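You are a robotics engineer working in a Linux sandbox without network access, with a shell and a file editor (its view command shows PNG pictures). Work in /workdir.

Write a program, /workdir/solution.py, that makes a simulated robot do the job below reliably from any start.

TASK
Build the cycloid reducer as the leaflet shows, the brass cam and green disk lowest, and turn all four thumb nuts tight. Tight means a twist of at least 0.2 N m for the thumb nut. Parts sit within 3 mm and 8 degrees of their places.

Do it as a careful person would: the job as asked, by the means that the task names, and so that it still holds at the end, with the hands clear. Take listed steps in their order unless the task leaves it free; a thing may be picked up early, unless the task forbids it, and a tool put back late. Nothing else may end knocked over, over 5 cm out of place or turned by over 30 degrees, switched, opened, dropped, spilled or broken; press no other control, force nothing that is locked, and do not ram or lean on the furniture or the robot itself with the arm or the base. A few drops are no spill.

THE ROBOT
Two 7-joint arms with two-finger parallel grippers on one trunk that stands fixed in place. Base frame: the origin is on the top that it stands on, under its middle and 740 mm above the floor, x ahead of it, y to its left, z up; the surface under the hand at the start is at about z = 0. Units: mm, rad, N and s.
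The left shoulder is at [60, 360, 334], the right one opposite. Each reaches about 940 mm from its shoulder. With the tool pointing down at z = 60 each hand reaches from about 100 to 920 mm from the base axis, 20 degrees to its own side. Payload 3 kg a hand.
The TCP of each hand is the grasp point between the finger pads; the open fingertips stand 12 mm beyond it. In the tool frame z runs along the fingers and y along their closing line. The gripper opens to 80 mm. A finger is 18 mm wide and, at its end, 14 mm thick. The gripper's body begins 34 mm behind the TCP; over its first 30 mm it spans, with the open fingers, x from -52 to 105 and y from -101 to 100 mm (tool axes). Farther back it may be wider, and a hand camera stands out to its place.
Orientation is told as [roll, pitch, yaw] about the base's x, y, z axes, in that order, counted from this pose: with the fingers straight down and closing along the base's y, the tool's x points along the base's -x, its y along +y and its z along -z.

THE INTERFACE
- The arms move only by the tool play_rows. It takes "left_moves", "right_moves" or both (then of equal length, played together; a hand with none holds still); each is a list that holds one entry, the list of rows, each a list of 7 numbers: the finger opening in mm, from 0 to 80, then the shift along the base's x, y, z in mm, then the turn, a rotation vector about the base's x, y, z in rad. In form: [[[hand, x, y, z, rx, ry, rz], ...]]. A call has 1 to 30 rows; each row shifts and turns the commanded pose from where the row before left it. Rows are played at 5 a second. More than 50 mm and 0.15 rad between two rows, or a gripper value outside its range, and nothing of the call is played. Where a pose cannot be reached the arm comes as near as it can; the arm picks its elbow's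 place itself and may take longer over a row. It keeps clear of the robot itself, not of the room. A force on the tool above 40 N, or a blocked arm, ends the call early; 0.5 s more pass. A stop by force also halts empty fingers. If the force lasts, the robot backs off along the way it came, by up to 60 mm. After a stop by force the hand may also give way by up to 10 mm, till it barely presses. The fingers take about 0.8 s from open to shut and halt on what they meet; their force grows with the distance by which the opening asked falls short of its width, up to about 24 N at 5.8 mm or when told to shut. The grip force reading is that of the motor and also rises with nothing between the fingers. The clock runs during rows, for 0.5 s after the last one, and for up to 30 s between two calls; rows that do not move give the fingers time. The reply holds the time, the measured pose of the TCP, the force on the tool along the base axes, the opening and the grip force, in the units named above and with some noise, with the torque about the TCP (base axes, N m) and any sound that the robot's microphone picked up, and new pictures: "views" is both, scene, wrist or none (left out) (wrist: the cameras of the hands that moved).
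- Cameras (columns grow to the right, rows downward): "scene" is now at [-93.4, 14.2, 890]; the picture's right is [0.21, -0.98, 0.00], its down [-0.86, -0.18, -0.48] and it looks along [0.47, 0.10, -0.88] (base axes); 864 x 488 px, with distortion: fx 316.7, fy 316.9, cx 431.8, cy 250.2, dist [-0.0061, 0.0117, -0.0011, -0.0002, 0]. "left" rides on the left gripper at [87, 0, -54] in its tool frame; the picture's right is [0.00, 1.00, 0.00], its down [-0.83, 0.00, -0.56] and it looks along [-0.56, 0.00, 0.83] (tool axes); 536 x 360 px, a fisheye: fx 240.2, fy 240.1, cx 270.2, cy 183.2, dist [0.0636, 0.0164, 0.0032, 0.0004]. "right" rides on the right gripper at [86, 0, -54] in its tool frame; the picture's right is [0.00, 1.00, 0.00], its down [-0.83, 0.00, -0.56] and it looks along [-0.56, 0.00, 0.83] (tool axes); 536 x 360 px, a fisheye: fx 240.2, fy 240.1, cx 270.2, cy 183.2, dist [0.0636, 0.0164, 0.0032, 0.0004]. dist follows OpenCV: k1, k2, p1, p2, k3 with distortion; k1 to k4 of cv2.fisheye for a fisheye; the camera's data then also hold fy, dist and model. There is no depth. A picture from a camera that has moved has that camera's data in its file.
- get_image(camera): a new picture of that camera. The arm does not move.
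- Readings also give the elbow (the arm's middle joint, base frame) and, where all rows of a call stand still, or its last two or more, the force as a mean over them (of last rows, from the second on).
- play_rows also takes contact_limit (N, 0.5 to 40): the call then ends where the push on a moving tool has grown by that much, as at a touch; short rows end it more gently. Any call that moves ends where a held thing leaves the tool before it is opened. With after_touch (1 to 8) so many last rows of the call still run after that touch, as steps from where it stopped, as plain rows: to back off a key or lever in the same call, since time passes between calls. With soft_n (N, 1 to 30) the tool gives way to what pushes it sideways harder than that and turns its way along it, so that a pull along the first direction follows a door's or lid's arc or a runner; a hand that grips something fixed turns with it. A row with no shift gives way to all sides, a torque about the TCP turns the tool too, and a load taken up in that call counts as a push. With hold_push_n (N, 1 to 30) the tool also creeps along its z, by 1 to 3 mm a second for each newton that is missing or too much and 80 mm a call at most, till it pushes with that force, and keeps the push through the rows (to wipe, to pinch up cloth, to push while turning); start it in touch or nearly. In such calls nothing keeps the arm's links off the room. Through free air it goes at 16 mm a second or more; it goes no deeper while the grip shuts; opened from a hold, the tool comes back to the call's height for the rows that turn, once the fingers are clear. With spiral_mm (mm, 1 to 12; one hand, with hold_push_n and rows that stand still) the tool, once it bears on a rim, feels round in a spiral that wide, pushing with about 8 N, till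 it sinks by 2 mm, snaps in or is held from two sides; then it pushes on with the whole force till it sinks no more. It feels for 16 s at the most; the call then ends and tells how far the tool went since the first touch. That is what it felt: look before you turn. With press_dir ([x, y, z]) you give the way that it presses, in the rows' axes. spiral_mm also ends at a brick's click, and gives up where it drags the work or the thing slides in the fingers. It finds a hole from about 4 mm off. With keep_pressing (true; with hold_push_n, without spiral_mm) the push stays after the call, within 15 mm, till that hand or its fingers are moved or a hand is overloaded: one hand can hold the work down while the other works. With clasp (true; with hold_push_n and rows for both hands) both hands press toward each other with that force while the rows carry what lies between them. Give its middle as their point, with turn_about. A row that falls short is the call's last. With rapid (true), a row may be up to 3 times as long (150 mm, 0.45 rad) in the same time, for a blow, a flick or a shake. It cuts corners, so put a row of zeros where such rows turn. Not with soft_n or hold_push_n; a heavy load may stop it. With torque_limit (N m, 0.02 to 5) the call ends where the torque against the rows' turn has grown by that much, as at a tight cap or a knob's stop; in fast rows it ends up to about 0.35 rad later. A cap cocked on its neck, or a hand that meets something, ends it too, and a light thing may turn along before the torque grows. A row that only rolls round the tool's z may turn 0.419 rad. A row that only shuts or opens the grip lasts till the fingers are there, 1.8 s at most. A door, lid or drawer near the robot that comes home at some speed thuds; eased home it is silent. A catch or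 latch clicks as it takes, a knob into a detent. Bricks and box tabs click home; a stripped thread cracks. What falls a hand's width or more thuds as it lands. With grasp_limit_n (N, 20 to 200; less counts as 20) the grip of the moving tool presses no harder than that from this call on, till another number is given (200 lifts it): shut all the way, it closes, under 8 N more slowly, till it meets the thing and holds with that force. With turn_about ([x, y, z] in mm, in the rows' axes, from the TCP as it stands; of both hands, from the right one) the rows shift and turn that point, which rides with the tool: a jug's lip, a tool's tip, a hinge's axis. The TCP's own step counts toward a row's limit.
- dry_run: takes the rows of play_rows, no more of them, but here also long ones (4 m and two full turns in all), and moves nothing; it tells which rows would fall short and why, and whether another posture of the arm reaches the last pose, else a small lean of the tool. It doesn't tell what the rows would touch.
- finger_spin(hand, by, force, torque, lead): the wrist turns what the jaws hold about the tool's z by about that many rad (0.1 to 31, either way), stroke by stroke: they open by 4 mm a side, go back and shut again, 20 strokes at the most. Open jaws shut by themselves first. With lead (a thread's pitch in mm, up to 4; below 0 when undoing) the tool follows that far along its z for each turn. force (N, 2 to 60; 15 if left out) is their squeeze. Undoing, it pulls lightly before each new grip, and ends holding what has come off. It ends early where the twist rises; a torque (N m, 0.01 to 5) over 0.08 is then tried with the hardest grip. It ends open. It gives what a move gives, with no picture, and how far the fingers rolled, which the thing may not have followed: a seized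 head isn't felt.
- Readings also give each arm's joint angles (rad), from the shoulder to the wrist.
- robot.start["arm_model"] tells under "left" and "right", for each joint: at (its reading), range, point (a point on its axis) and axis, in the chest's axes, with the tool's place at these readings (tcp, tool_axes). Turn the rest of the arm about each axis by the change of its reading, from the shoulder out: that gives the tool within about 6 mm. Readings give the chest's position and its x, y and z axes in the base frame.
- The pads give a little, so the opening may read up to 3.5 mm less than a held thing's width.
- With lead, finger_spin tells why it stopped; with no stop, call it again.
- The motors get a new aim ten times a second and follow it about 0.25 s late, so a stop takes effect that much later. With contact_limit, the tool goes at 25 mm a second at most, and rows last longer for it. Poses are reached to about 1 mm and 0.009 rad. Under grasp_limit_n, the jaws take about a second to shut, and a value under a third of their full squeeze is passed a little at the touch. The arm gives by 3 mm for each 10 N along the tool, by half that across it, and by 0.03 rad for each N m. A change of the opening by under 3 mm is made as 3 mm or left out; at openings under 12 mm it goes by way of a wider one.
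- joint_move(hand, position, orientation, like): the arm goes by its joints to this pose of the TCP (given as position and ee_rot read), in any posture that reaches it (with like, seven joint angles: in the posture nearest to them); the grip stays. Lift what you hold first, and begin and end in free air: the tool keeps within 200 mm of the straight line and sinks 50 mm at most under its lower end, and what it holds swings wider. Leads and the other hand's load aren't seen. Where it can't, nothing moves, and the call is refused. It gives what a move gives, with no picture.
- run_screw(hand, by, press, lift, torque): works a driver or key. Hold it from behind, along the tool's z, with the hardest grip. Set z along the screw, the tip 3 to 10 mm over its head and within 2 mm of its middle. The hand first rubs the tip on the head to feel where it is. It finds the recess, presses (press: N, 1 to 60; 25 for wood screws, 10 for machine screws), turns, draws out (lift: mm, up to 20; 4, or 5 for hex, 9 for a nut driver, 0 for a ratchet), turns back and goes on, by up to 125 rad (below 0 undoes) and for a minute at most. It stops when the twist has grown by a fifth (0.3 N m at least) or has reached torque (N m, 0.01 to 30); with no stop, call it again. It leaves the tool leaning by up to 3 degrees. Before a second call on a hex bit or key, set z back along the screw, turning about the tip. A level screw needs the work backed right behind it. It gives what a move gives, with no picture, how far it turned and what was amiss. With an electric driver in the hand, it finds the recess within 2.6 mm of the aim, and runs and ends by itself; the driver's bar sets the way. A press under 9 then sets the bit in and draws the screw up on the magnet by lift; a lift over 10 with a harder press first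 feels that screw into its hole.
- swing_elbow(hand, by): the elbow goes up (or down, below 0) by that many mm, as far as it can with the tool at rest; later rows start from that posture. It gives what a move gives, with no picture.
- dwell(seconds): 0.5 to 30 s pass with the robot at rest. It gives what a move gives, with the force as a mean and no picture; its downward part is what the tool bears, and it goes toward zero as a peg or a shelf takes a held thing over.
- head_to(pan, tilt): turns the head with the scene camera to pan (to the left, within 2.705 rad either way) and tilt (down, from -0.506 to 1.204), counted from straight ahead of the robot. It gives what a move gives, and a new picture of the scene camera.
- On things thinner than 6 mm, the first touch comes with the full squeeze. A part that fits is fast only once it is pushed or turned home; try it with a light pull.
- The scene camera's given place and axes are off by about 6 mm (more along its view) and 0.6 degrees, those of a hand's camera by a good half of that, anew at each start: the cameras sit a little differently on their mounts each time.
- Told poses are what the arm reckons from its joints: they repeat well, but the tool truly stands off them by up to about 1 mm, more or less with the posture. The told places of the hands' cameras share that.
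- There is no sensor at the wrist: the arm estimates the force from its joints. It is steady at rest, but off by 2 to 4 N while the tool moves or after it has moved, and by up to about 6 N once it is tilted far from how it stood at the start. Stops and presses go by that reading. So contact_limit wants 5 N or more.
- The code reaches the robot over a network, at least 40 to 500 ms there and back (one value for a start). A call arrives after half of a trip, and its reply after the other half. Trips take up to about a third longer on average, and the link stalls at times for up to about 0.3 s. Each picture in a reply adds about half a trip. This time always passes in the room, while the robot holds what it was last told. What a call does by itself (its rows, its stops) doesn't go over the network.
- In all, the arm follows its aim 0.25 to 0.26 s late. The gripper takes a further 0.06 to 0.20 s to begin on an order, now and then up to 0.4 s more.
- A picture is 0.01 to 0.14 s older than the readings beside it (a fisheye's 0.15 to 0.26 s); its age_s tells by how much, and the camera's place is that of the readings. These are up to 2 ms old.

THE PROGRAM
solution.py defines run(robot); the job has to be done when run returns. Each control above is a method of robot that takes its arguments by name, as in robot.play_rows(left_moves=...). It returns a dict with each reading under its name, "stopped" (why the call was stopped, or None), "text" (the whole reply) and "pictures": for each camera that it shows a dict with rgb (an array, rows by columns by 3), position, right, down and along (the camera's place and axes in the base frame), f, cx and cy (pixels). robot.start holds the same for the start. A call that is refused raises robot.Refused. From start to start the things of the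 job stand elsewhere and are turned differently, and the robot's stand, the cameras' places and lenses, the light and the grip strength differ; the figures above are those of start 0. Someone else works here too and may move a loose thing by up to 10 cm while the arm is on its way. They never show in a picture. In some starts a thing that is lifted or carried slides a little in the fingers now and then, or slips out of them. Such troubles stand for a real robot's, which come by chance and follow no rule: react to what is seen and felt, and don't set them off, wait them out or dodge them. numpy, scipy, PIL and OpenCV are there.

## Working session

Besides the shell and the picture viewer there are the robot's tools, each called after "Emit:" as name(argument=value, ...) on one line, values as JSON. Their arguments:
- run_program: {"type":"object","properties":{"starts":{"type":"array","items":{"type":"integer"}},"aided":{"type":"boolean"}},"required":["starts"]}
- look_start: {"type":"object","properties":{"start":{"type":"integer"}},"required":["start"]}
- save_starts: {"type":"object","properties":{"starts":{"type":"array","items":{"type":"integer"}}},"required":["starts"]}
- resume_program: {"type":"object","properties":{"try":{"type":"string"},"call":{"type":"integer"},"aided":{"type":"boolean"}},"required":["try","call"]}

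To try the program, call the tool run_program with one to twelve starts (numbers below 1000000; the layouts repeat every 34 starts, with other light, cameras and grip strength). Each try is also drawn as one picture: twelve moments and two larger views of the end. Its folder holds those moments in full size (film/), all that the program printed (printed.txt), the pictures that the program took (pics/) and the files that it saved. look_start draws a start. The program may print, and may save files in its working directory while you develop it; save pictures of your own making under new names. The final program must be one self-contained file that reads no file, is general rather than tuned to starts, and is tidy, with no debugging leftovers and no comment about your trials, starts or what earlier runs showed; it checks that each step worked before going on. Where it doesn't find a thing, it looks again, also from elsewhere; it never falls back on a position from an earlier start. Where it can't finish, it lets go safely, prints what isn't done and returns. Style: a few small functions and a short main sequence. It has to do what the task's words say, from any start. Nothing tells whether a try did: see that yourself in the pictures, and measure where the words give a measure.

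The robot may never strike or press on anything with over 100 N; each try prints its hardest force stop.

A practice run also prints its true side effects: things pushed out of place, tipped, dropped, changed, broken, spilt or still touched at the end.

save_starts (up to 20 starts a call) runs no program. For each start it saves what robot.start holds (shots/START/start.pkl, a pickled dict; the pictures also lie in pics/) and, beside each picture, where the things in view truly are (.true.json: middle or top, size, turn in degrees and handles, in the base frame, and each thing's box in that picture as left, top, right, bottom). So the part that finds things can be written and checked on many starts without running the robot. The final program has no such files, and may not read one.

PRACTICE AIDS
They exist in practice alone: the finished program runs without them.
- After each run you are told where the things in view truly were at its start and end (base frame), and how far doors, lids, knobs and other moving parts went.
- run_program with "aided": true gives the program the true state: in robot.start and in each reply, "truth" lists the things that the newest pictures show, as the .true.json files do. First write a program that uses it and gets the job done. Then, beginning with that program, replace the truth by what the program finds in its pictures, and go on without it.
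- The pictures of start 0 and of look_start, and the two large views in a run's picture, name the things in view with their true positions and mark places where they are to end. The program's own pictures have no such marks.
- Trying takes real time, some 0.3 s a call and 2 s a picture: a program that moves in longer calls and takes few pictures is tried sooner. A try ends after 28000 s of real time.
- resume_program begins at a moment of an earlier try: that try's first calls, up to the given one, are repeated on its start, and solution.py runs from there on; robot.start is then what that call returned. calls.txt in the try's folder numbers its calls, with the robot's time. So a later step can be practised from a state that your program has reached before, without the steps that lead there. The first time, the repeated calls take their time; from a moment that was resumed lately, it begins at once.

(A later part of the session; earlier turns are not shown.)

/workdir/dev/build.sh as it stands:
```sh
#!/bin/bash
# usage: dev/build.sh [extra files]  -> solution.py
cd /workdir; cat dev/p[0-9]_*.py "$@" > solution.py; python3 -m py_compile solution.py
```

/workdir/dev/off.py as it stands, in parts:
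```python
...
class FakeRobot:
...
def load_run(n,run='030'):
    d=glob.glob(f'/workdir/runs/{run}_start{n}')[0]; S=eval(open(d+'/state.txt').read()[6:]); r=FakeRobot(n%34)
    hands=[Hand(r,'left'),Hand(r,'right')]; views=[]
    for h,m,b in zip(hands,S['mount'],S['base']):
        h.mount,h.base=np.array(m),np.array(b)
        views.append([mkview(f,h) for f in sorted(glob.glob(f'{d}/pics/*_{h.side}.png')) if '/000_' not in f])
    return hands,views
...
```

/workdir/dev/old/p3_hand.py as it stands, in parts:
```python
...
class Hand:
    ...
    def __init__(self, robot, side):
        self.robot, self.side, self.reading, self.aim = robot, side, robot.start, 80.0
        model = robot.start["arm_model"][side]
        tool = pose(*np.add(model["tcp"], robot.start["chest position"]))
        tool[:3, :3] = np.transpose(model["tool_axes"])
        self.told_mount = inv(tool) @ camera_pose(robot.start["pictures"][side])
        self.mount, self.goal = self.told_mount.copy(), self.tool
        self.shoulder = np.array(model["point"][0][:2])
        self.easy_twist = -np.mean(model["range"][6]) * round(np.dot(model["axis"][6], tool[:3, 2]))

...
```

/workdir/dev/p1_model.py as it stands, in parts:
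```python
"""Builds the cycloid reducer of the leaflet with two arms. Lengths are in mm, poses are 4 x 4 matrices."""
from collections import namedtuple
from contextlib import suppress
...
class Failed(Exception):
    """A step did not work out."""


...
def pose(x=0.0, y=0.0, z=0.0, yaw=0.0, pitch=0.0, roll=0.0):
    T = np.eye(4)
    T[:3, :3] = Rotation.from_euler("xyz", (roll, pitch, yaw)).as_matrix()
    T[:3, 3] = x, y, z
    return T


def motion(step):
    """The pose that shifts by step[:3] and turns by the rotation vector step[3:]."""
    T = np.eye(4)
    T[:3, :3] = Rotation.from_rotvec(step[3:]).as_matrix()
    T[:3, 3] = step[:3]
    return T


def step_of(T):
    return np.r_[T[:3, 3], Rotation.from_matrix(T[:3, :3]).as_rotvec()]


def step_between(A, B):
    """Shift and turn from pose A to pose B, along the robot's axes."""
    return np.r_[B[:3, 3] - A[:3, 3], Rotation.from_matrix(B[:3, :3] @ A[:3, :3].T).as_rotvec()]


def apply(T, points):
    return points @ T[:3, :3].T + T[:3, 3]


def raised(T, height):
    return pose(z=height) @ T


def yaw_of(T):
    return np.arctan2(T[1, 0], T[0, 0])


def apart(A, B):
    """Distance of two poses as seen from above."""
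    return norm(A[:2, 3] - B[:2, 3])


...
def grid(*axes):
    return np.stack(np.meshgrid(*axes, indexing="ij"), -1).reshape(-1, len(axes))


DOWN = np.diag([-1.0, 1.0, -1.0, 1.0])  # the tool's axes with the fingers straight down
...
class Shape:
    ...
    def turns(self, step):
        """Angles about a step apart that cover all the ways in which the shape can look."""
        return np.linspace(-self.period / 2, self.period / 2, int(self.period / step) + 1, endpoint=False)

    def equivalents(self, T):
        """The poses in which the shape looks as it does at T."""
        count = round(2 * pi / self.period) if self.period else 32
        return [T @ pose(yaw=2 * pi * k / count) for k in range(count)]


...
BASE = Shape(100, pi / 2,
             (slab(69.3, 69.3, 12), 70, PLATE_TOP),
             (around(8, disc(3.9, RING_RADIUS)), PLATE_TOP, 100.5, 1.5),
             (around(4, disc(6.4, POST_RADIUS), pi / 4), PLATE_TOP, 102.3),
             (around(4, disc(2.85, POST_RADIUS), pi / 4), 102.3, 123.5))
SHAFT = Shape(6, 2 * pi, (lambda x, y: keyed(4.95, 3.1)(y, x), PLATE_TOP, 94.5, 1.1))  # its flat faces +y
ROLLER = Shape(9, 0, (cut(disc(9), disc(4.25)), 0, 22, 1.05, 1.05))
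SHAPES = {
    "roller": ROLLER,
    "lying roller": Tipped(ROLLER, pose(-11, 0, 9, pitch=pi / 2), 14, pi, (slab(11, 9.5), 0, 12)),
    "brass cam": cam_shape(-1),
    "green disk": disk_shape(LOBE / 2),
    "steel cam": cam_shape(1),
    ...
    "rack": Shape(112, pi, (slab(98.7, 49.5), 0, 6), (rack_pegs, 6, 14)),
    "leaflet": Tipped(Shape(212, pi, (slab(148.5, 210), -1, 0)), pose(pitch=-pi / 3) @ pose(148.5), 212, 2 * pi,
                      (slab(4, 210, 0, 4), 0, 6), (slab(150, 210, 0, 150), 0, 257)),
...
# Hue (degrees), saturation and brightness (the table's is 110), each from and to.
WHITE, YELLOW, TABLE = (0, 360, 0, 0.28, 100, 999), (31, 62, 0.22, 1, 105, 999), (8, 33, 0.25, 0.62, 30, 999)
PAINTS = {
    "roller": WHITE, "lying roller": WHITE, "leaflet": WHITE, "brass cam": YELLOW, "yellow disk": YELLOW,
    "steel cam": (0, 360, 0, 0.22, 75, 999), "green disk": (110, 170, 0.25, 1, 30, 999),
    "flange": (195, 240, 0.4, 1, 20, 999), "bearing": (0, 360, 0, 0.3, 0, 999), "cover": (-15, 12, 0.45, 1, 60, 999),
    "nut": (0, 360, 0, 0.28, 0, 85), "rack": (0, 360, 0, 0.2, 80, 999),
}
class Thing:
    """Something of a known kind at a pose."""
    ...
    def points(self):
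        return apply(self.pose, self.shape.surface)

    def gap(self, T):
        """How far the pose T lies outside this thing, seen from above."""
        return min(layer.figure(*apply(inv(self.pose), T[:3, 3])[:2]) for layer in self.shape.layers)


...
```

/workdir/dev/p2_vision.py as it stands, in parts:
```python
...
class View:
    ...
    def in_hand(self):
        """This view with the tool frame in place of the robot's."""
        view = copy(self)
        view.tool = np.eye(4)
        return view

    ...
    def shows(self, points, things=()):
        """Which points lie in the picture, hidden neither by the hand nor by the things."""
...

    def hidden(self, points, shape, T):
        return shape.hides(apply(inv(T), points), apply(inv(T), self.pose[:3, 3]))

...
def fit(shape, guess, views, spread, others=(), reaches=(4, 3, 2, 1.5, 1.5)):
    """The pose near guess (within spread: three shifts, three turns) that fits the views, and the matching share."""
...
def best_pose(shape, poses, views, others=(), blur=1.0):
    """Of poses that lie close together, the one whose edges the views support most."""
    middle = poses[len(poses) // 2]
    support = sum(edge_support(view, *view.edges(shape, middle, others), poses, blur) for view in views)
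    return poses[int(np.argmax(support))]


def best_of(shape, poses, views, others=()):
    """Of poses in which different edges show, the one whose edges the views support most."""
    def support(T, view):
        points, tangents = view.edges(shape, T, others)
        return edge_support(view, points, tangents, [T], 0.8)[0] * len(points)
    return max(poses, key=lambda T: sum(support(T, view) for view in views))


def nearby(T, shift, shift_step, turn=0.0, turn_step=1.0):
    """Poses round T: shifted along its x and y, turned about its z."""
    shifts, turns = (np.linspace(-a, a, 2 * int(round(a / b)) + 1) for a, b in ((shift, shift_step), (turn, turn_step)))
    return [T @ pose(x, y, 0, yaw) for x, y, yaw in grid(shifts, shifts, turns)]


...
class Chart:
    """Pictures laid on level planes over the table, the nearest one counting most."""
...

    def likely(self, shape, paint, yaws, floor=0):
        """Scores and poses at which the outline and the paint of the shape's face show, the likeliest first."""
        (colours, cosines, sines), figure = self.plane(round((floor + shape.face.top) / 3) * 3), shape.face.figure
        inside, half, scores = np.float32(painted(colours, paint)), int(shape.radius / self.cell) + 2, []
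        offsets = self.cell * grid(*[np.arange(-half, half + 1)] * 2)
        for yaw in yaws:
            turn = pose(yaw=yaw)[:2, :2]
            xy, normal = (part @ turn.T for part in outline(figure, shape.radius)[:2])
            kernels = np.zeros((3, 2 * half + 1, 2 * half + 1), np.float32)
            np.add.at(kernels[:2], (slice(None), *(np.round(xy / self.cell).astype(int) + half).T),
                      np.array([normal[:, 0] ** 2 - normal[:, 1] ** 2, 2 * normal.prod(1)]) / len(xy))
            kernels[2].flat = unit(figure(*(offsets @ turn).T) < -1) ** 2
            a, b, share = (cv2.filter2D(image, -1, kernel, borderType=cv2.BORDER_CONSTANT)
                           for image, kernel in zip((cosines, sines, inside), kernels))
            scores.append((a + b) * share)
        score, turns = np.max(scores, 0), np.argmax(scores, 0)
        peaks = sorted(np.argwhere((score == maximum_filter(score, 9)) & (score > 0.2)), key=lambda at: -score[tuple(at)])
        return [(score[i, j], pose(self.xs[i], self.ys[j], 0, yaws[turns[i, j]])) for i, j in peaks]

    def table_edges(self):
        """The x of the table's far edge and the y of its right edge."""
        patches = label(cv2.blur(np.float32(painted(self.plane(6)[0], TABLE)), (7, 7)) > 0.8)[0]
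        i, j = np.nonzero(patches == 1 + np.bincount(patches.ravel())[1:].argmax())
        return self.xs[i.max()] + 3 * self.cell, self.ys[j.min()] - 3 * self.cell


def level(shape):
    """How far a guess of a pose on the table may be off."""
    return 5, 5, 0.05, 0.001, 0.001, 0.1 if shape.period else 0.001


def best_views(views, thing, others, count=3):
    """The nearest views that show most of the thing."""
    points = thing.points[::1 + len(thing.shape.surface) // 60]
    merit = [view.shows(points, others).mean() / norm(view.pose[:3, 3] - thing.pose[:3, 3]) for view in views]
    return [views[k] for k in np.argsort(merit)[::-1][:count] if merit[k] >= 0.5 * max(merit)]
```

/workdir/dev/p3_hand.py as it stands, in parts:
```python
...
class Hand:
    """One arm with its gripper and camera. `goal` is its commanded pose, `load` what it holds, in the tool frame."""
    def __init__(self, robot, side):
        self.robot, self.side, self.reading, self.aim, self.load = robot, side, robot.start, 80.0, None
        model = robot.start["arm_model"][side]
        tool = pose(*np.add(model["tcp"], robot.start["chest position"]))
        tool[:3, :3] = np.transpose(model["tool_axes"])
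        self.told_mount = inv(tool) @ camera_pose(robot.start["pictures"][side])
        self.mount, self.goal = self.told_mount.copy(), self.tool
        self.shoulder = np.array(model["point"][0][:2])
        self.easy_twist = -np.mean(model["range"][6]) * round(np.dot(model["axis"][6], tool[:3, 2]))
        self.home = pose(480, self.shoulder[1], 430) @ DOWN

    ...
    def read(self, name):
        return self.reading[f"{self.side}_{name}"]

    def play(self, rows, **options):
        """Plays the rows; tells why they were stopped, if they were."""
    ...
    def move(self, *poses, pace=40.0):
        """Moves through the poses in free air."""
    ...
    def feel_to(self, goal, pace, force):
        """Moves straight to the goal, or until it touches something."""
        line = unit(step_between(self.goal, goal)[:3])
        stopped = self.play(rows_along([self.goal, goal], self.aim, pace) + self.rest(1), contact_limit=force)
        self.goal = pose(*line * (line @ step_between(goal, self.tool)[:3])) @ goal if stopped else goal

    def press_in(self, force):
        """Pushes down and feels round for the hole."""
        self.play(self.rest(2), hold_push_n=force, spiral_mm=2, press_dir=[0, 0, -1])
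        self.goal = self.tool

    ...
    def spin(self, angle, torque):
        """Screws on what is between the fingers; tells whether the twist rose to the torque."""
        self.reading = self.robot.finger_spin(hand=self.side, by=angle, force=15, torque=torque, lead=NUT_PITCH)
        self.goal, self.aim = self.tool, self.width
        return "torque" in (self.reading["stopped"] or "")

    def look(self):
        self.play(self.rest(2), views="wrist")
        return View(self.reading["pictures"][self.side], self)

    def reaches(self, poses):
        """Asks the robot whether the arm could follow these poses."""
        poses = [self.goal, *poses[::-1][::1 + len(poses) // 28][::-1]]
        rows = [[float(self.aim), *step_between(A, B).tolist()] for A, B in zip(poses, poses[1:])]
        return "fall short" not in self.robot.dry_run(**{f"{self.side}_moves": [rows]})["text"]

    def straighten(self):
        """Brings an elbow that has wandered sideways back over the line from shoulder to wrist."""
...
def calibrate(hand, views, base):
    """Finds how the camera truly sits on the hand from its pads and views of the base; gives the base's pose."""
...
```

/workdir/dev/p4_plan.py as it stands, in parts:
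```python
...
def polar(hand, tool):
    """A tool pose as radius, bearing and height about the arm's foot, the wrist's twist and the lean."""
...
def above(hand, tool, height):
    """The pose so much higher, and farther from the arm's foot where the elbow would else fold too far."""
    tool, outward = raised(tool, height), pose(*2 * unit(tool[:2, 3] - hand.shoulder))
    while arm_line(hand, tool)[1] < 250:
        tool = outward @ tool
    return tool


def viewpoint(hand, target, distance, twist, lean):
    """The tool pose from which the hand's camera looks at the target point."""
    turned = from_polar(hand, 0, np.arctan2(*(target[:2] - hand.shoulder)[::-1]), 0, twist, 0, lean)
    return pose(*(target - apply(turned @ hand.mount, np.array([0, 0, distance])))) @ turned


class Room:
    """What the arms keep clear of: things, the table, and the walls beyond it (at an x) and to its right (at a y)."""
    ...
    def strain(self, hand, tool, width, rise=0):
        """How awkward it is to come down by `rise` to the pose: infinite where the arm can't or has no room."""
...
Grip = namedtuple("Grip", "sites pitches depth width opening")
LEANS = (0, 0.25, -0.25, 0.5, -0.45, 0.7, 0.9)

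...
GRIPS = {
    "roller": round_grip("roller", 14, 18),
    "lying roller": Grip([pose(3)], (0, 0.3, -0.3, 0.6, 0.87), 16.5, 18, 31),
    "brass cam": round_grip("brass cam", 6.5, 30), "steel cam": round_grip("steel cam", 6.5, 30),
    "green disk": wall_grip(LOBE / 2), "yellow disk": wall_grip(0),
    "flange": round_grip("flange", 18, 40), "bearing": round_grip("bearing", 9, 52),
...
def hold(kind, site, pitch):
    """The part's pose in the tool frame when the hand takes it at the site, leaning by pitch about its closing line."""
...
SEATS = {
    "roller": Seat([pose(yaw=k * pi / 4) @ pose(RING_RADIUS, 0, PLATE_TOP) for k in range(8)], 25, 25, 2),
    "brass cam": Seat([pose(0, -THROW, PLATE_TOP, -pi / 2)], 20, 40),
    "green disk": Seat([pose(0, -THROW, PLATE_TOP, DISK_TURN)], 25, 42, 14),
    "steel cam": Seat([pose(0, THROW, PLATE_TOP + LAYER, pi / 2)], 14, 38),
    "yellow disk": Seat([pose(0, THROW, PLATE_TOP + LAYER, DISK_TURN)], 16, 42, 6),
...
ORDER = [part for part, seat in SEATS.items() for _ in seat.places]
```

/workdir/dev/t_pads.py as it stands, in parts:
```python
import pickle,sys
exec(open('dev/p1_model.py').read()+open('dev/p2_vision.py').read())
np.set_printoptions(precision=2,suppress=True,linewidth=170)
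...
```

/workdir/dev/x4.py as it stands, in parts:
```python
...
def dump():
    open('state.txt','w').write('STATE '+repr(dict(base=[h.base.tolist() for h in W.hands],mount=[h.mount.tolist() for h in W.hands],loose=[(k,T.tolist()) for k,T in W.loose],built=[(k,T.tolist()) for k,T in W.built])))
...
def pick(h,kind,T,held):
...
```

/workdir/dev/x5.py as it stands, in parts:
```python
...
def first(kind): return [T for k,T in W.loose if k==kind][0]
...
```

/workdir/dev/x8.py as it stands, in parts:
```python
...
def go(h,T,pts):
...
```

```bash
cd /workdir/dev
cat > p5_bench.py <<'EOF'


# ---------------------------------------------------------------- the bench and what lies on it

FURNITURE = Counter(["leaflet", "rack"])
PARTS = Counter(sorted(ORDER, key=lambda part: -SHAPES[part].radius))


class Bench:
    """The two hands and all that is known about the things round them."""

    def __init__(self, robot):
        self.hands = [Hand(robot, side) for side in ("left", "right")]
        self.fixed = [Thing("mast", pose())] + [Thing("arm", pose(*hand.shoulder)) for hand in self.hands]
        self.loose, self.built, self.tried, self.base, self.walls = [], [], [], None, (np.inf, -np.inf)

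    def things(self, but=None):
        return [thing for thing in self.fixed + self.loose + self.built if thing is not but]

    def room(self, but=None):
        return Room(self.things(but), self.walls)

    def missing(self):
        loads = [hand.load for hand in self.hands if hand.load]
        return FURNITURE + PARTS - Counter(thing.part for thing in self.things() + loads)

    def park(self, hand):
        if norm(step_between(hand.goal, hand.home)) > 5:
            hand.move(*self.room().route(hand, hand.home) or [hand.home], pace=49)

    def way(self, hand, goal, *then):
        """A route to the goal, if the arm can follow it and go on through `then`. Parks the other arm first."""
        self.park(self.hands[hand is self.hands[0]])
        route = self.room().route(hand, goal)
        return route if route and hand.reaches([*route, *then]) else None

    def travel(self, hand, goal):
        route = self.way(hand, goal)
        if not route:
            raise Failed(f"the {hand.side} hand has no way to its place")
        hand.move(*route, pace=49)
        hand.goal = pose(*step_between(goal, hand.tool)[:3] / 4) @ goal  # bleeds off errors in the commanded pose

    def look_at(self, hands, target, distance, twist):
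        """A view of the target point, if one of the hands can get there."""
        room, options = self.room(), []
        for hand, lean in product(hands, (0, 0.2, -0.2, 0.4, 0.6)):
            tool = viewpoint(hand, target, distance, twist, lean)
            options.append((room.strain(hand, tool, 80) + 3 * abs(lean) + hand.goal[2, 3] / 100, hand, tool))
        for cost, hand, tool in sorted(options, key=lambda option: option[0]):
            if cost < np.inf:
                with suppress(Failed):
                    self.travel(hand, tool)
                    return [hand.look()]
        return []

    def confirm(self, thing, views, least=0.4):
        """Tells whether the views show the thing about where it is believed to be, and corrects its pose."""
        shape, others = thing.shape, self.things(thing)
        guesses = nearby(thing.pose, 4, 1, 4 / shape.radius * bool(shape.period), 1.5 / shape.radius)
        T, match = fit(shape, best_pose(shape, guesses, views, others), views, level(shape), others, (3, 2, 1.5, 1.5))
        if match > least:
            thing.pose = T
        return match > least

    def notice(self, views):
        """Corrects the poses of the loose things that the views show well, and finds those that were moved."""
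        for thing in list(self.loose):
            clear = [view for view in views if norm(view.pose[:3, 3] - thing.pose[:3, 3]) < 280
                     and view.share(thing, self.things(thing)) > 0.8]
            if clear and not self.confirm(thing, clear, 0.3):
                self.loose.remove(thing)
        self.discover(views, FURNITURE, self.fixed, 3)
        self.discover(views, PARTS, self.loose, 1.5)

    def discover(self, views, parts, known, cell):
        """Adds those of the parts to `known` that are missing and show in the views."""
        chart = Chart(views, self.things(), cell)
        for floor, part in product((0, 8), parts):
            kinds = [kind for kind in PAINTS if kind.endswith(part) and self.missing()[part]]
            sightings = [(score, Thing(kind, T)) for kind in kinds
                         for score, T in chart.likely(SHAPES[kind], PAINTS[kind], floor) if score > 0.5]
            for _, thing in sorted(sightings, key=lambda sighting: -sighting[0]):
                under = [other for other in self.things() if other.gap(thing.pose) < 2]
                if self.missing()[part] and all(other.kind in ("rack", "base") for other in under):
                    thing.pose = raised(thing.pose, max([0] + [other.shape.layers[0].top for other in under]))
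                    if self.confirm(thing, best_views(views, thing, self.things()), 0.3):
                        known.append(thing)

    def search(self):
        """Looks for missing things, first below the hand that worked last, then all over the table."""
        last = min((hand.goal[:3, 3] for hand in self.hands), key=lambda place: place[2]) * (1, 1, 0)
        spots = grid((100, 300, 480), self.base[1, 3] + np.linspace(-540, 540, 7), [0])
        for spot, twist in product([last, *sorted(spots, key=lambda spot: norm(spot - last))], (0.8, -0.8)):
            if not self.missing():
                return
            for view in self.look_at(self.hands, spot, 280, twist):
                self.notice([view])
        if self.missing():
            raise Stuck("not found: " + ", ".join(self.missing()))


# The left hand's places for a first look round (x, y, yaw, pitch); the right hand's mirror them.
OUTLOOKS = [(440, 400, 1.0, 0.1), (400, 400, 1.57, 0.15), (315, 360, 0, 0.59), (215, 40, -1.25, 0.59),
            (440, 110, 0, 0.4), (440, 360, 0, 0.35)]


def look_round(bench, height):
    views = []
    for hand, (x, y, yaw, pitch) in product(bench.hands, OUTLOOKS):
        side = np.sign(hand.shoulder[1])
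        with suppress(Failed):
            bench.travel(hand, above(hand, pose(x, side * y, 0, side * yaw, pitch) @ DOWN, height))
            views.append(hand.look())
    return views


def measure_base(bench, guess):
    """Goes round the base with each hand, which also calibrates its camera; gives the views."""
    bench.fixed.append(Thing("base", guess))
    try:
        rounds = [sum((bench.look_at([hand], guess[:3, 3] + (0, 0, 85), 165, twist) for twist in (-1.8, -0.6, 0.6, 1.8)), [])
                  for hand in bench.hands[::-1]]
        A, B = (calibrate(hand, views, guess) for hand, views in zip(bench.hands[::-1], rounds))
    finally:
        bench.fixed.pop()
    bench.base = best_of(SHAFT, BASE.equivalents(A @ motion(step_of(inv(A) @ B) / 2)), sum(rounds, []))
    bench.fixed.append(Thing("base", bench.base))
    return sum(rounds, [])


def survey(bench):
    """Finds the walls, the base and all that lies on the table."""
    views = []
    for height in (205, 250, 300):
        views += look_round(bench, height)
        chart = Chart(views, bench.things(), 3)
        far_edge, right_edge = chart.table_edges()
        bench.walls = far_edge + 30, right_edge - 120
        for _, guess in chart.likely(BASE, GREY)[:1]:
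            with suppress(Failed):
                return bench.notice(views + measure_base(bench, guess))
    raise Stuck("the base was not found")


# ---------------------------------------------------------------- choosing how to take and place a part

Option = namedtuple("Option", "cost hand tool pose")  # pose: that of the part while the hand is at `tool`


def options(bench, room, hand, held, poses, width, rise, extra=0.0):
    """The hand's ways of being at one of the poses with a part that has the pose `held` in the tool frame."""
    found = [Option(room.strain(hand, T @ inv(held), width, rise) + extra, hand, T @ inv(held), T) for T in poses]
    return [option._replace(cost=option.cost + 10 * sum(norm(step_between(option.tool, T) * (1, 1, 1, 40, 40, 40)) < 20
                                                        for T in bench.tried))
            for option in found if option.cost < np.inf]


def seatings(bench, room, hand, part, held):
    """The ways of bringing a held part to one of its free seats."""
    seat = SEATS[part]
    free = [bench.base @ place for place in seat.places
            if not any(thing.part == part and apart(thing.pose, bench.base @ place) < 10 for thing in bench.built)]
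    poses = [raised(T, seat.drop) for place in free for T in SHAPES[part].equivalents(place)]
    return options(bench, room, hand, held, poses, seat.opening, seat.free + 12 - seat.drop)


def grasps(bench, thing, direct):
    """The ways of taking a thing; if `direct`, only those in which it can also be seated, with that way."""
    room, grip, found = bench.room(thing), GRIPS[thing.kind], []
    for hand, site, pitch in product(bench.hands, grip.sites, grip.pitches):
        held, extra = hold(thing.kind, site, pitch), 6 * abs(pitch) + hand.goal[2, 3] / 400
        picks = options(bench, room, hand, held, thing.shape.equivalents(thing.pose), grip.opening, 10, extra)
        if picks and direct:
            ends = sorted(seatings(bench, room, hand, thing.part, held @ thing.shape.turn), key=cost_of)[:1]
            found += [(pick._replace(cost=pick.cost + end.cost), end) for pick in picks for end in ends]
        else:
            found += [(pick,) for pick in picks]
    return sorted(found, key=lambda plan: plan[0].cost)


def cost_of(option):
    return option.cost


def feasible(bench, option):
    return bench.way(option.hand, above(option.hand, option.tool, 60), option.tool) is not None


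def resting(load):
    """What the load is once it is set down, upright if at all possible, and its pose then in the tool frame."""
    leans = [pose(pitch=pitch) @ DOWN for pitch in np.arange(-0.52, 1.06, 0.01)]
    kind, lean = load.part, max(leans, key=lambda T: (T @ load.pose)[2, 2])
    T = lean @ load.pose
    middle, yaw = T[:3, 3], yaw_of(T)
    if kind == "roller" and T[2, 2] < cos(0.3):
        kind, lean = "lying roller", min(leans, key=lambda T: abs((T @ load.pose)[2, 2]) + 0.1 * abs(T[0, 2]))
        T = lean @ load.pose @ pose(z=ROLLER.height / 2)
        middle, yaw = T[:3, 3], np.arctan2(T[1, 2], T[0, 2])
    return kind, inv(lean) @ pose(*middle[:2], apply(lean, load.points)[:, 2].min(), yaw)


def free_spots(bench, radius):
    """Roomy places on the table, well apart from each other, first those that both arms reach with ease."""
    spots = grid(np.arange(200, 521, 20), bench.base[1, 3] + np.arange(-400, 401, 20))
    space = cKDTree(bench.room().points[:, :2]).query(spots)[0] - radius
    reach = np.array([norm(spots - hand.shoulder, axis=1) for hand in bench.hands])
    cost = np.maximum(0, np.maximum(350 - reach, reach - 600)).sum(0) / 10 - np.minimum(space, 50)
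    chosen = []
    for k in np.argsort(cost):
        if space[k] > 10 and all(norm(spots[k] - spot) > 70 for spot in chosen):
            chosen.append(spots[k])
    return chosen[:12]


# ---------------------------------------------------------------- the steps

def fetch(bench, part):
    """Takes a part of this kind, if it can in a way that suits its seat, else in any way, else one that is in the way."""
    wanted = sorted((thing for thing in bench.loose if thing.part == part),
                    key=lambda thing: (thing.kind == part, apart(thing.pose, bench.base)))
    around_it = sorted((thing for thing in bench.loose if thing.part != part and thing.gap(wanted[0].pose) < 130),
                       key=lambda thing: thing.gap(wanted[0].pose))
    for thing, direct in [*product(wanted, [True]), *product(wanted + around_it, [False])]:
        for plan in grasps(bench, thing, direct)[:30]:
            if all(feasible(bench, option) for option in plan):
                thing.pose = plan[0].pose
                grasp(bench, plan[0].hand, thing, inv(plan[0].tool) @ thing.pose)
                return plan[0].hand
    raise Stuck(f"the {part} cannot be reached")


def grasp(bench, hand, thing, held):
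    """Closes in on the thing, looking twice on the way, grips it and lifts it off."""
    grip = GRIPS[thing.kind]
    hand.aim = grip.opening
    bench.travel(hand, above(hand, thing.pose @ inv(held), 100))
    far = hand.look()
    bench.notice([far])
    if thing not in bench.loose or bench.room(thing).strain(hand, thing.pose @ inv(held), grip.opening, 10) == np.inf:
        raise Failed(f"the {thing.kind} is not quite where it was")
    hand.move(above(hand, thing.pose @ inv(held), 35))
    near = hand.look()
    if not (bench.confirm(thing, [near]) and bench.confirm(thing, [far, near])):
        bench.loose.remove(thing)
        raise Failed(f"the {thing.kind} is gone")
    tool = thing.pose @ inv(held)
    bench.tried.append(tool)
    hand.move(raised(tool, 22), pace=12)
    hand.feel_to(tool, 12, 10)
    if hand.tool[2, 3] < tool[2, 3] + 2:
        hand.grip(0)
    if not abs(hand.width - grip.width + 0.7) < 2.5:
        hand.grip(grip.opening)
        hand.move(raised(hand.goal, 25), pace=12)
        raise Failed(f"the {thing.kind} was missed")
    bench.tried.pop()
    bench.loose.remove(thing)
    hand.load, hand.load_views = Thing(thing.part, inv(hand.tool) @ thing.pose @ thing.shape.turn), []
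    hand.move(raised(hand.goal, 10), above(hand, hand.goal, 35), pace=12)
    inspect(hand)


def inspect(hand):
    """Looks how the load sits in the fingers; gives the view and how far that is from what was believed."""
    load, view, spread = hand.load, hand.look(), (1, 1, 0.5, 0.02, 0.02, 0.03)
    views = [view.in_hand()]
    T, match = fit(load.shape, load.pose, views, spread)
    if load.part in KEYED:
        hand.load_views += views
        T = best_of(load.shape, [T @ pose(yaw=yaw) for yaw in load.shape.turns(1.2 / load.shape.radius)], hand.load_views)
        T, match = fit(load.shape, T, views, spread)
    change, load.pose = step_of(inv(load.pose) @ T), T
    return view, norm(change * (1, 1, 1, 30, 30, 30))


def true_seat(bench, hand, view, place):
    """The seat as this view shows it: the arm's errors differ with its posture, and the flange has some play."""
    others = bench.built + [Thing(hand.load.kind, view.tool @ hand.load.pose)]
    base, match = fit(BASE, bench.base, [view], (2, 2, 2, 0.002, 0.002, 0.01), others)
    place = base @ inv(bench.base) @ place
    if hand.load.part == "bearing":
        flange = others.pop(-2)
        found, match = fit(flange.shape, base @ inv(bench.base) @ flange.pose, [view], (2, 2, 0.3, 0.002, 0.002, 0.001), others)
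        place[:2, 3] = found[:2, 3] if match > 0.4 else place[:2, 3]
    return place


def insert(bench, hand):
    """Brings the load to a free seat and lets it go there; tells whether it went in."""
    seat = SEATS[hand.load.part]
    for _ in range(4):
        ways = sorted(seatings(bench, bench.room(), hand, hand.load.part, hand.load.pose), key=cost_of)
        way = next((way for way in ways[:20] if feasible(bench, way)), None)
        if way is None:
            return False
        place = raised(way.pose, -seat.drop)
        bench.travel(hand, raised(place, seat.free + 12) @ inv(hand.load.pose))
        view, change = inspect(hand)
        if change > 4:
            continue
        aim = true_seat(bench, hand, view, place)
        over, down = (raised(aim, height) @ inv(hand.load.pose) for height in (seat.free, seat.drop))
        hand.move(over, pace=6)
        hand.feel_to(down, 4, 8)
        if hand.tool[2, 3] > down[2, 3] + 2:
            hand.press_in(10)
        if hand.tool[2, 3] < down[2, 3] + 2:
            return check_seat(bench, hand, let_go(hand, seat.opening, hand.load.kind, place), aim)
        bench.tried.append(way.tool)
        hand.move(raised(hand.goal, over[2, 3] - hand.goal[2, 3]), pace=10)
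    return False


def let_go(hand, opening, kind, T):
    hand.load = None
    hand.grip(opening)
    hand.move(raised(hand.goal, 20), above(hand, hand.goal, 45), pace=15)
    return Thing(kind, T)


def check_seat(bench, hand, thing, aim):
    """Looks whether the thing sits right down on its seat; if it sits higher, it counts as loose."""
    views, others = [hand.look()], bench.things()
    T = best_of(thing.shape, [raised(aim, z) for z in range(0, SEATS[thing.part].free, 3)], views, others)
    T, match = fit(thing.shape, T, views, (1, 1, 2, 0.02, 0.02, 0.03), others)
    if match > 0.4 and norm(step_between(aim, T)[:3]) < 3:
        bench.built.append(thing)
        return True
    if match > 0.4:
        bench.loose.append(Thing(thing.kind, T))
    raise Failed(f"the {thing.kind} is not on its seat")


def put_aside(bench, hand):
    """Sets the load down on a free spot, if possible so that it can be taken from there straight to its seat."""
    kind, held = resting(hand.load)
    room, opening = bench.room(), GRIPS[kind].opening
    ways = [way for spot in free_spots(bench, SHAPES[kind].radius) for way in sorted(
        options(bench, room, hand, held, [pose(*spot, 0, yaw) for yaw in np.arange(0, 2 * pi, 0.3)], opening, 10),
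        key=cost_of)[:6:2]]
    for direct, way in product((True, False), ways):
        if grasps(bench, Thing(kind, way.pose), direct) and feasible(bench, way):
            bench.travel(hand, above(hand, way.tool, 35))
            hand.move(raised(way.tool, 10), pace=12)
            hand.feel_to(raised(way.tool, -1), 4, 8)
            if hand.tool[2, 3] > way.tool[2, 3] + 3:
                bench.tried.append(way.tool)
                raise Failed("the spot is not free")
            return bench.loose.append(let_go(hand, opening, kind, way.pose))
    raise Stuck(f"there is no room to set the {kind} down")


def install(bench, part):
    """Gets one more part of this kind onto its seat; after a mishap it looks again and has another go."""
    for _ in range(12):
        try:
            hand = next((hand for hand in bench.hands if hand.load), None)
            if hand is None:
                for hand in bench.hands:
                    hand.straighten()
                bench.search()
                hand = fetch(bench, part)
            if hand.load.part == part and insert(bench, hand):
                return bench.tried.clear()
            put_aside(bench, hand)
        except Failed as mishap:
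            print(f"Trying again: {mishap}.")
    raise Stuck(f"the {part} did not go in")


def tighten(bench, nut):
    """Runs a nut down its stud and turns it tight."""
    held, room = hold("nut", pose(), 0), bench.room(nut)
    ways = [way for hand in bench.hands
            for way in options(bench, room, hand, held, [nut.pose @ pose(yaw=yaw) for yaw in np.arange(0, 2 * pi, 0.2)], 39, 10)]
    way = next(way for way in sorted(ways, key=cost_of) if feasible(bench, way))
    hand, hand.aim = way.hand, 39
    bench.travel(hand, above(hand, way.tool, 35))
    nut.pose = way.pose
    bench.confirm(nut, [hand.look()])
    tool = pose(*step_between(way.pose, nut.pose)[:3]) @ way.tool
    hand.move(raised(tool, 22), pace=12)
    hand.feel_to(tool, 6, 10)
    for _ in range(4):
        if hand.spin(31, 0.25):
            break
    hand.spin(0.6, 0.33)
    hand.move(raised(hand.goal, 20), above(hand, hand.goal, 45), pace=15)
    view = hand.look()
    nut.pose = best_of(nut.shape, [raised(nut.pose, -z) for z in np.arange(0, 9, 0.5)], [view], bench.things(nut))


def run(robot):
    bench = Bench(robot)
    try:
        survey(bench)
        for part in ORDER:
            install(bench, part)
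        for nut in bench.built[-4:]:
            tighten(bench, nut)
    except (Stuck, Failed) as trouble:
        print(f"Not done: {trouble}.")
    for hand in bench.hands:
        bench.park(hand)
EOF
python3 - <<'EOF'
s=open('p1_model.py').read()
s=s.replace("from collections import namedtuple","from collections import Counter, namedtuple")
s=s.replace('''    """A step did not work out."""
''','''    """A step did not work out, but may at another go."""


class Stuck(Exception):
    """The job can't be finished."""
''')
s=s.replace('''WHITE, YELLOW, TABLE = (0, 360, 0, 0.28, 100, 999), (31, 62, 0.22, 1, 105, 999), (8, 33, 0.25, 0.62, 30, 999)''','''WHITE, GREY = (0, 360, 0, 0.28, 100, 999), (0, 360, 0, 0.35, 0, 999)
YELLOW, TABLE = (31, 62, 0.22, 1, 105, 999), (8, 33, 0.25, 0.62, 30, 999)''')
s=s.replace('''pose(pitch=-pi / 3) @ pose(148.5), 212, 2 * pi,''','''pose(pitch=-pi / 3) @ pose(148.5), 212, 0.8,''')
open('p1_model.py','w').write(s)
s=open('p2_vision.py').read()
s=s.replace('def likely(self, shape, paint, yaws, floor=0):','def likely(self, shape, paint, floor=0):')
s=s.replace('''        offsets = self.cell * grid(*[np.arange(-half, half + 1)] * 2)
''','''        offsets, yaws = self.cell * grid(*[np.arange(-half, half + 1)] * 2), shape.turns(3 / shape.radius)
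''')
s=s.replace('''    def hidden(self, points, shape, T):''','''    def share(self, thing, others):
        """The share of the thing that lies open to this view."""
        return self.shows(thing.points[::1 + len(thing.shape.surface) // 60], others).mean()

    def hidden(self, points, shape, T):''')
s=s.replace('''    points = thing.points[::1 + len(thing.shape.surface) // 60]
    merit = [view.shows(points, others).mean() / norm(view.pose[:3, 3] - thing.pose[:3, 3]) for view in views]''','''    merit = [view.share(thing, others) / norm(view.pose[:3, 3] - thing.pose[:3, 3]) for view in views]''')
open('p2_vision.py','w').write(s)
s=open('p4_plan.py').read()
s=s.replace('''LEANS = (0, 0.25''','''KEYED = ("brass cam", "steel cam", "flange")  # round to grip, but not to seat
LEANS = (0, 0.25''')
open('p4_plan.py','w').write(s)
s=open('p3_hand.py').read()
s=s.replace("self.aim, self.load = robot, side, robot.start, 80.0, None","self.aim = robot, side, robot.start, 80.0\n        self.load, self.load_views = None, []")
open('p3_hand.py','w').write(s)
EOF
cat > t_plan.py <<'EOF'
from off import *
# offline: detection through Bench + planning with no dry runs
for n in map(int,sys.argv[1:]):
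    t=time.time()
    hands,(a,b)=load_run(n); views=a[:10]+b[:10]
    B=Bench(FakeRobot(n%34)); B.hands=hands
    f=f'/tmp/bench{n}.pkl'
    try: fx,lo,B.base,B.walls=pickle.load(open(f,'rb')); B.fixed=[Thing(*x) for x in fx]; B.loose=[Thing(*x) for x in lo]
    except FileNotFoundError:
        c=Chart(a[:6]+b[:6],B.things(),3); e=c.table_edges(); B.walls=e[0]+30,e[1]-120
        B.base=best_of(SHAFT,BASE.equivalents(hands[0].base),a[6:10]+b[6:10]); B.fixed.append(Thing('base',B.base)); B.notice(views)
        pickle.dump(([(t.kind,t.pose) for t in B.fixed],[(t.kind,t.pose) for t in B.loose],B.base,B.walls),open(f,'wb'))
    print('L',n,'base',step_of(B.base)[[0,1,5]],'missing',dict(B.missing()),round(time.time()-t),'s')
    for h in hands: h.goal=h.home
    out=[]
    for part in ORDER:
        wanted=sorted((x for x in B.loose if x.part==part),key=lambda x:(x.kind==part,apart(x.pose,B.base)))
        if not wanted: continue
        for th in wanted:
            p=grasps(B,th,True)
            if p: break
        if p:
            a,e=p[0]; lean=np.arccos(np.clip(-a.tool[2,2],-1,1)); out.append(f"{th.kind[:3]}{a.hand.side[0].upper()}{a.cost:.0f}"+(f"/{lean:.1f}" if lean>.01 else ''))
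            place=raised(e.pose,-SEATS[part].drop)
        else:
            th=wanted[0]; q=grasps(B,th,False); r=min(norm(th.pose[:2,3]-h.shoulder) for h in hands)
            out.append(f"[{th.kind} r{r:.0f} "+(f"stage {q[0][0].hand.side[0]} {q[0][0].cost:.0f}]" if q else f'NONE {th.pose[:2,3]}]'))
            place=[B.base@P for P in SEATS[part].places if not any(x.part==part and apart(x.pose,B.base@P)<10 for x in B.built)][0]
        B.loose.remove(th); B.built.append(Thing(part,place))
    print('   ',' '.join(out),round(time.time()-t),'s')
EOF
OMP_NUM_THREADS=1 timeout 500 python3 t_plan.py 1
```

```text
L 1 base [260.87 199.27   0.  ] missing {} 27 s
    rolL7/0.5 rolR3 rolR1 rolR1 rolR9/0.5 rolR3 rolL9/0.4 rolR10/0.7 braL14/0.4 [green disk r198 NONE [ 33.31 556.04]] steL10/0.5 [yellow disk r371 stage l 1] flaR1 beaR5 covR5/0.3 nutR1 nutR1 nutL4/0.3 nutR3 67 s
```

```bash
cd /workdir/dev
cat > dbg.py <<'EOF'


# ---- development logging
import sys as _sys, time as _time
np.set_printoptions(precision=1,suppress=True,linewidth=200,sign=' ')
S6=np.array((1,1,1,57.3,57.3,57.3))
_log=open('log.txt','w'); _print=print; _calls=[0]
def log(*a): _print(*a,file=_log,flush=True)
def print(*a): log('!!',*a); _print(*a)
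def _who(k=2): return _sys._getframe(k).f_code.co_name
def _name(shape): return next((k for k,s in SHAPES.items() if s is shape),'BASE' if shape is BASE else '?')
_fit=fit
def fit(shape,guess,views,*a,**k):
    T,m=_fit(shape,guess,views,*a,**k); w=_who()
    if w=='confirm': w+='<'+_who(3)
    if (w!='confirm<notice' or m<.55) and w!='calibrate': log(f'    fit {w} {_name(shape)} {m:.2f}',step_of(inv(guess)@T)*S6,'at',T[:3,3])
    return T,m
_best_of=best_of
def best_of(shape,poses,*a,**k):
    T=_best_of(shape,poses,*a,**k); log(f'    best_of {_who()} {_name(shape)} {[i for i,p in enumerate(poses) if p is T]}/{len(poses)}'); return T
def _wrap(name,show=lambda *a:''):
    f=globals()[name]
    def g(*a,**k):
        log(f'  > {name}',show(*a,**k),f'call {_calls[0]}'); t=_time.process_time(); r=f(*a,**k)
        if _time.process_time()-t>25: log(f'  < {name} cpu {_time.process_time()-t:.0f}')
        return r
    globals()[name]=g
_wrap('install',lambda b,p:p.upper()); _wrap('put_aside'); _wrap('survey'); _wrap('tighten',lambda b,n:n.pose[:3,3])
_wrap('grasp',lambda b,h,t,held:f'{h.side} {t.kind} {t.pose[:3,3]} polar {polar(h,t.pose@inv(held))*(1,57.3,1,57.3,57.3,57.3)}')
def _state(h): return f"{h.side[0]} {np.array(h.read('position'))} F {np.array(h.read('contact_force'))} w {h.width} q3 {h.read('joint angles')[2]} {(h.reading['stopped'] or '')[-110:]}"
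def _method(name,show):
    f=getattr(Hand,name)
    def g(h,*a,**k):
        try: r=f(h,*a,**k)
        except Failed: log(f'    {name} FAILED <{_who()}',_state(h)); raise
        s=show(h,r,*a,**k)
        if s is not None: log(f'    {name}',s,_state(h))
        return r
    setattr(Hand,name,g)
_method('feel_to',lambda h,r,g,*a:step_between(g,h.tool)*S6); _method('press_in',lambda *a:''); _method('grip',lambda h,r,w:None if w else '')
_method('spin',lambda h,r,*a:f"{a} rolled {h.reading['fingers rolled']} twist {polar(h,h.tool)[3]:.2f}"); _method('move',lambda *a,**k:None)
_method('reaches',lambda h,r,p:None if r else f'NO {_who(4)} {p[-1][:3,3]} '+h.robot.last_dry[h.robot.last_dry.find('fall short'):][:120])
class _Robot:
    def __init__(s,r): s._r=r; s.start=r.start; s.Refused=r.Refused
    def __getattr__(s,n):
        def g(**k):
            _calls[0]+=1; r=getattr(s._r,n)(**k)
            if n=='dry_run': s.last_dry=r['text']
            if n=='joint_move': log('    joint_move',k['hand'],r[k['hand']+'_joint angles'],r['stopped'])
            if 'sound' in r or 'thud' in r.get('text','') or 'crack' in r.get('text',''): log('    SOUND',r.get('sound'))
            for c in r.get('pictures',{}): log(f'    pic {_calls[0]} {c}')
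            return r
        return g
_run=run
def run(robot):
    import traceback
    try: _run(_Robot(robot))
    except Exception: print(traceback.format_exc())
    _print('calls',_calls[0],'cpu',round(_time.process_time()))
EOF
./build.sh dev/dbg.py; cd /workdir/dev; (OMP_NUM_THREADS=1 python3 t_plan.py 18 2 3 6 7 > /tmp/plan_a.txt 2>&1 &); (OMP_NUM_THREADS=1 python3 t_plan.py 10 13 14 20 24 33 > /tmp/plan_b.txt 2>&1 &)
```

```text
(no output)
```

Emit:
run_program(starts=[0], aided=true)

```text
start 0: the program ran to its end; ended at 594 s after 387 calls; force stops 0; side effects: none; picture: runs/032_start0/film.png
truly, at the start (base frame, mm): ring roller middle [474.0, -75.0, 11.0], turned -143.0 degrees; ring roller middle [381.0, 250.0, 11.0], turned 65.0 degrees; ring roller middle [483.0, -258.0, 11.0], turned 158.0 degrees; ring roller middle [174.0, -188.0, 11.0], turned 86.0 degrees; ring roller middle [186.0, 186.0, 11.0], turned -83.0 degrees; ring roller middle [138.0, 151.0, 11.0], turned 52.0 degrees; ring roller middle [202.0, 67.0, 11.0], turned -37.0 degrees; ring roller middle [514.0, 67.0, 11.0], turned 7.0 degrees; brass cam middle [202.0, 590.0, 5.0], turned 43.0 degrees; lobed disk middle [354.0, 548.0, 4.0], turned -170.0 degrees; steel cam middle [478.0, 193.0, 5.0], turned 58.0 degrees; lobed disk middle [247.0, 388.0, 4.0], turned -9.0 degrees; output flange middle [418.0, 49.0, 25.0], turned 168.0 degrees; ball bearing middle [91.0, -165.0, 6.0], turned -36.0 degrees; spider cover middle [419.0, 356.0, 4.0], turned -168.0 degrees; thumb nut middle [262.0, -329.0, 6.0], turned -37.0 degrees
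truly, at the end (base frame, mm): ring roller middle [350.0, 110.0, 89.0], turned -111.0 degrees; ring roller middle [310.0, 94.0, 89.0], turned 44.0 degrees; ring roller middle [270.0, 110.0, 89.0], turned 170.0 degrees; ring roller middle [350.0, 190.0, 89.0], turned 52.0 degrees; ring roller middle [310.0, 206.0, 89.0], turned -127.0 degrees; ring roller middle [366.0, 150.0, 89.0], turned 19.0 degrees; ring roller middle [254.0, 150.0, 89.0], turned -1.0 degrees; ring roller middle [271.0, 190.0, 89.0], turned 98.0 degrees; brass cam middle [310.0, 147.0, 83.0], turned -88.0 degrees; lobed disk middle [310.0, 146.0, 82.0], turned 64.0 degrees; steel cam middle [310.0, 153.0, 92.0], turned -95.0 degrees; lobed disk middle [247.0, 388.0, 4.0], turned -9.0 degrees; output flange middle [418.0, 49.0, 25.0], turned 168.0 degrees; ball bearing middle [91.0, -165.0, 6.0], turned -36.0 degrees; spider cover middle [419.0, 356.0, 4.0], turned -168.0 degrees; thumb nut middle [262.0, -329.0, 6.0], turned -37.0 degrees
Trying again: the roller is gone.
Trying again: the right hand has no way to its place.
Trying again: the right hand has no way to its place.
Trying again: the right hand has no way to its place.
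Trying again: the right hand has no way to its place.
Trying again: the right hand has no way to its place.
Trying again: the right hand has no way to its place.
Trying again: the right hand has no way to its place.
Trying again: the right hand has no way to its place.
Trying again: the right hand has no way to its place.
Trying again: the right hand has no way to its place.
Trying again: the right hand has no way to its place.
Trying again: the right hand has no way to its place.
Not done: the yellow disk did not go in.
calls 387 cpu 68
```

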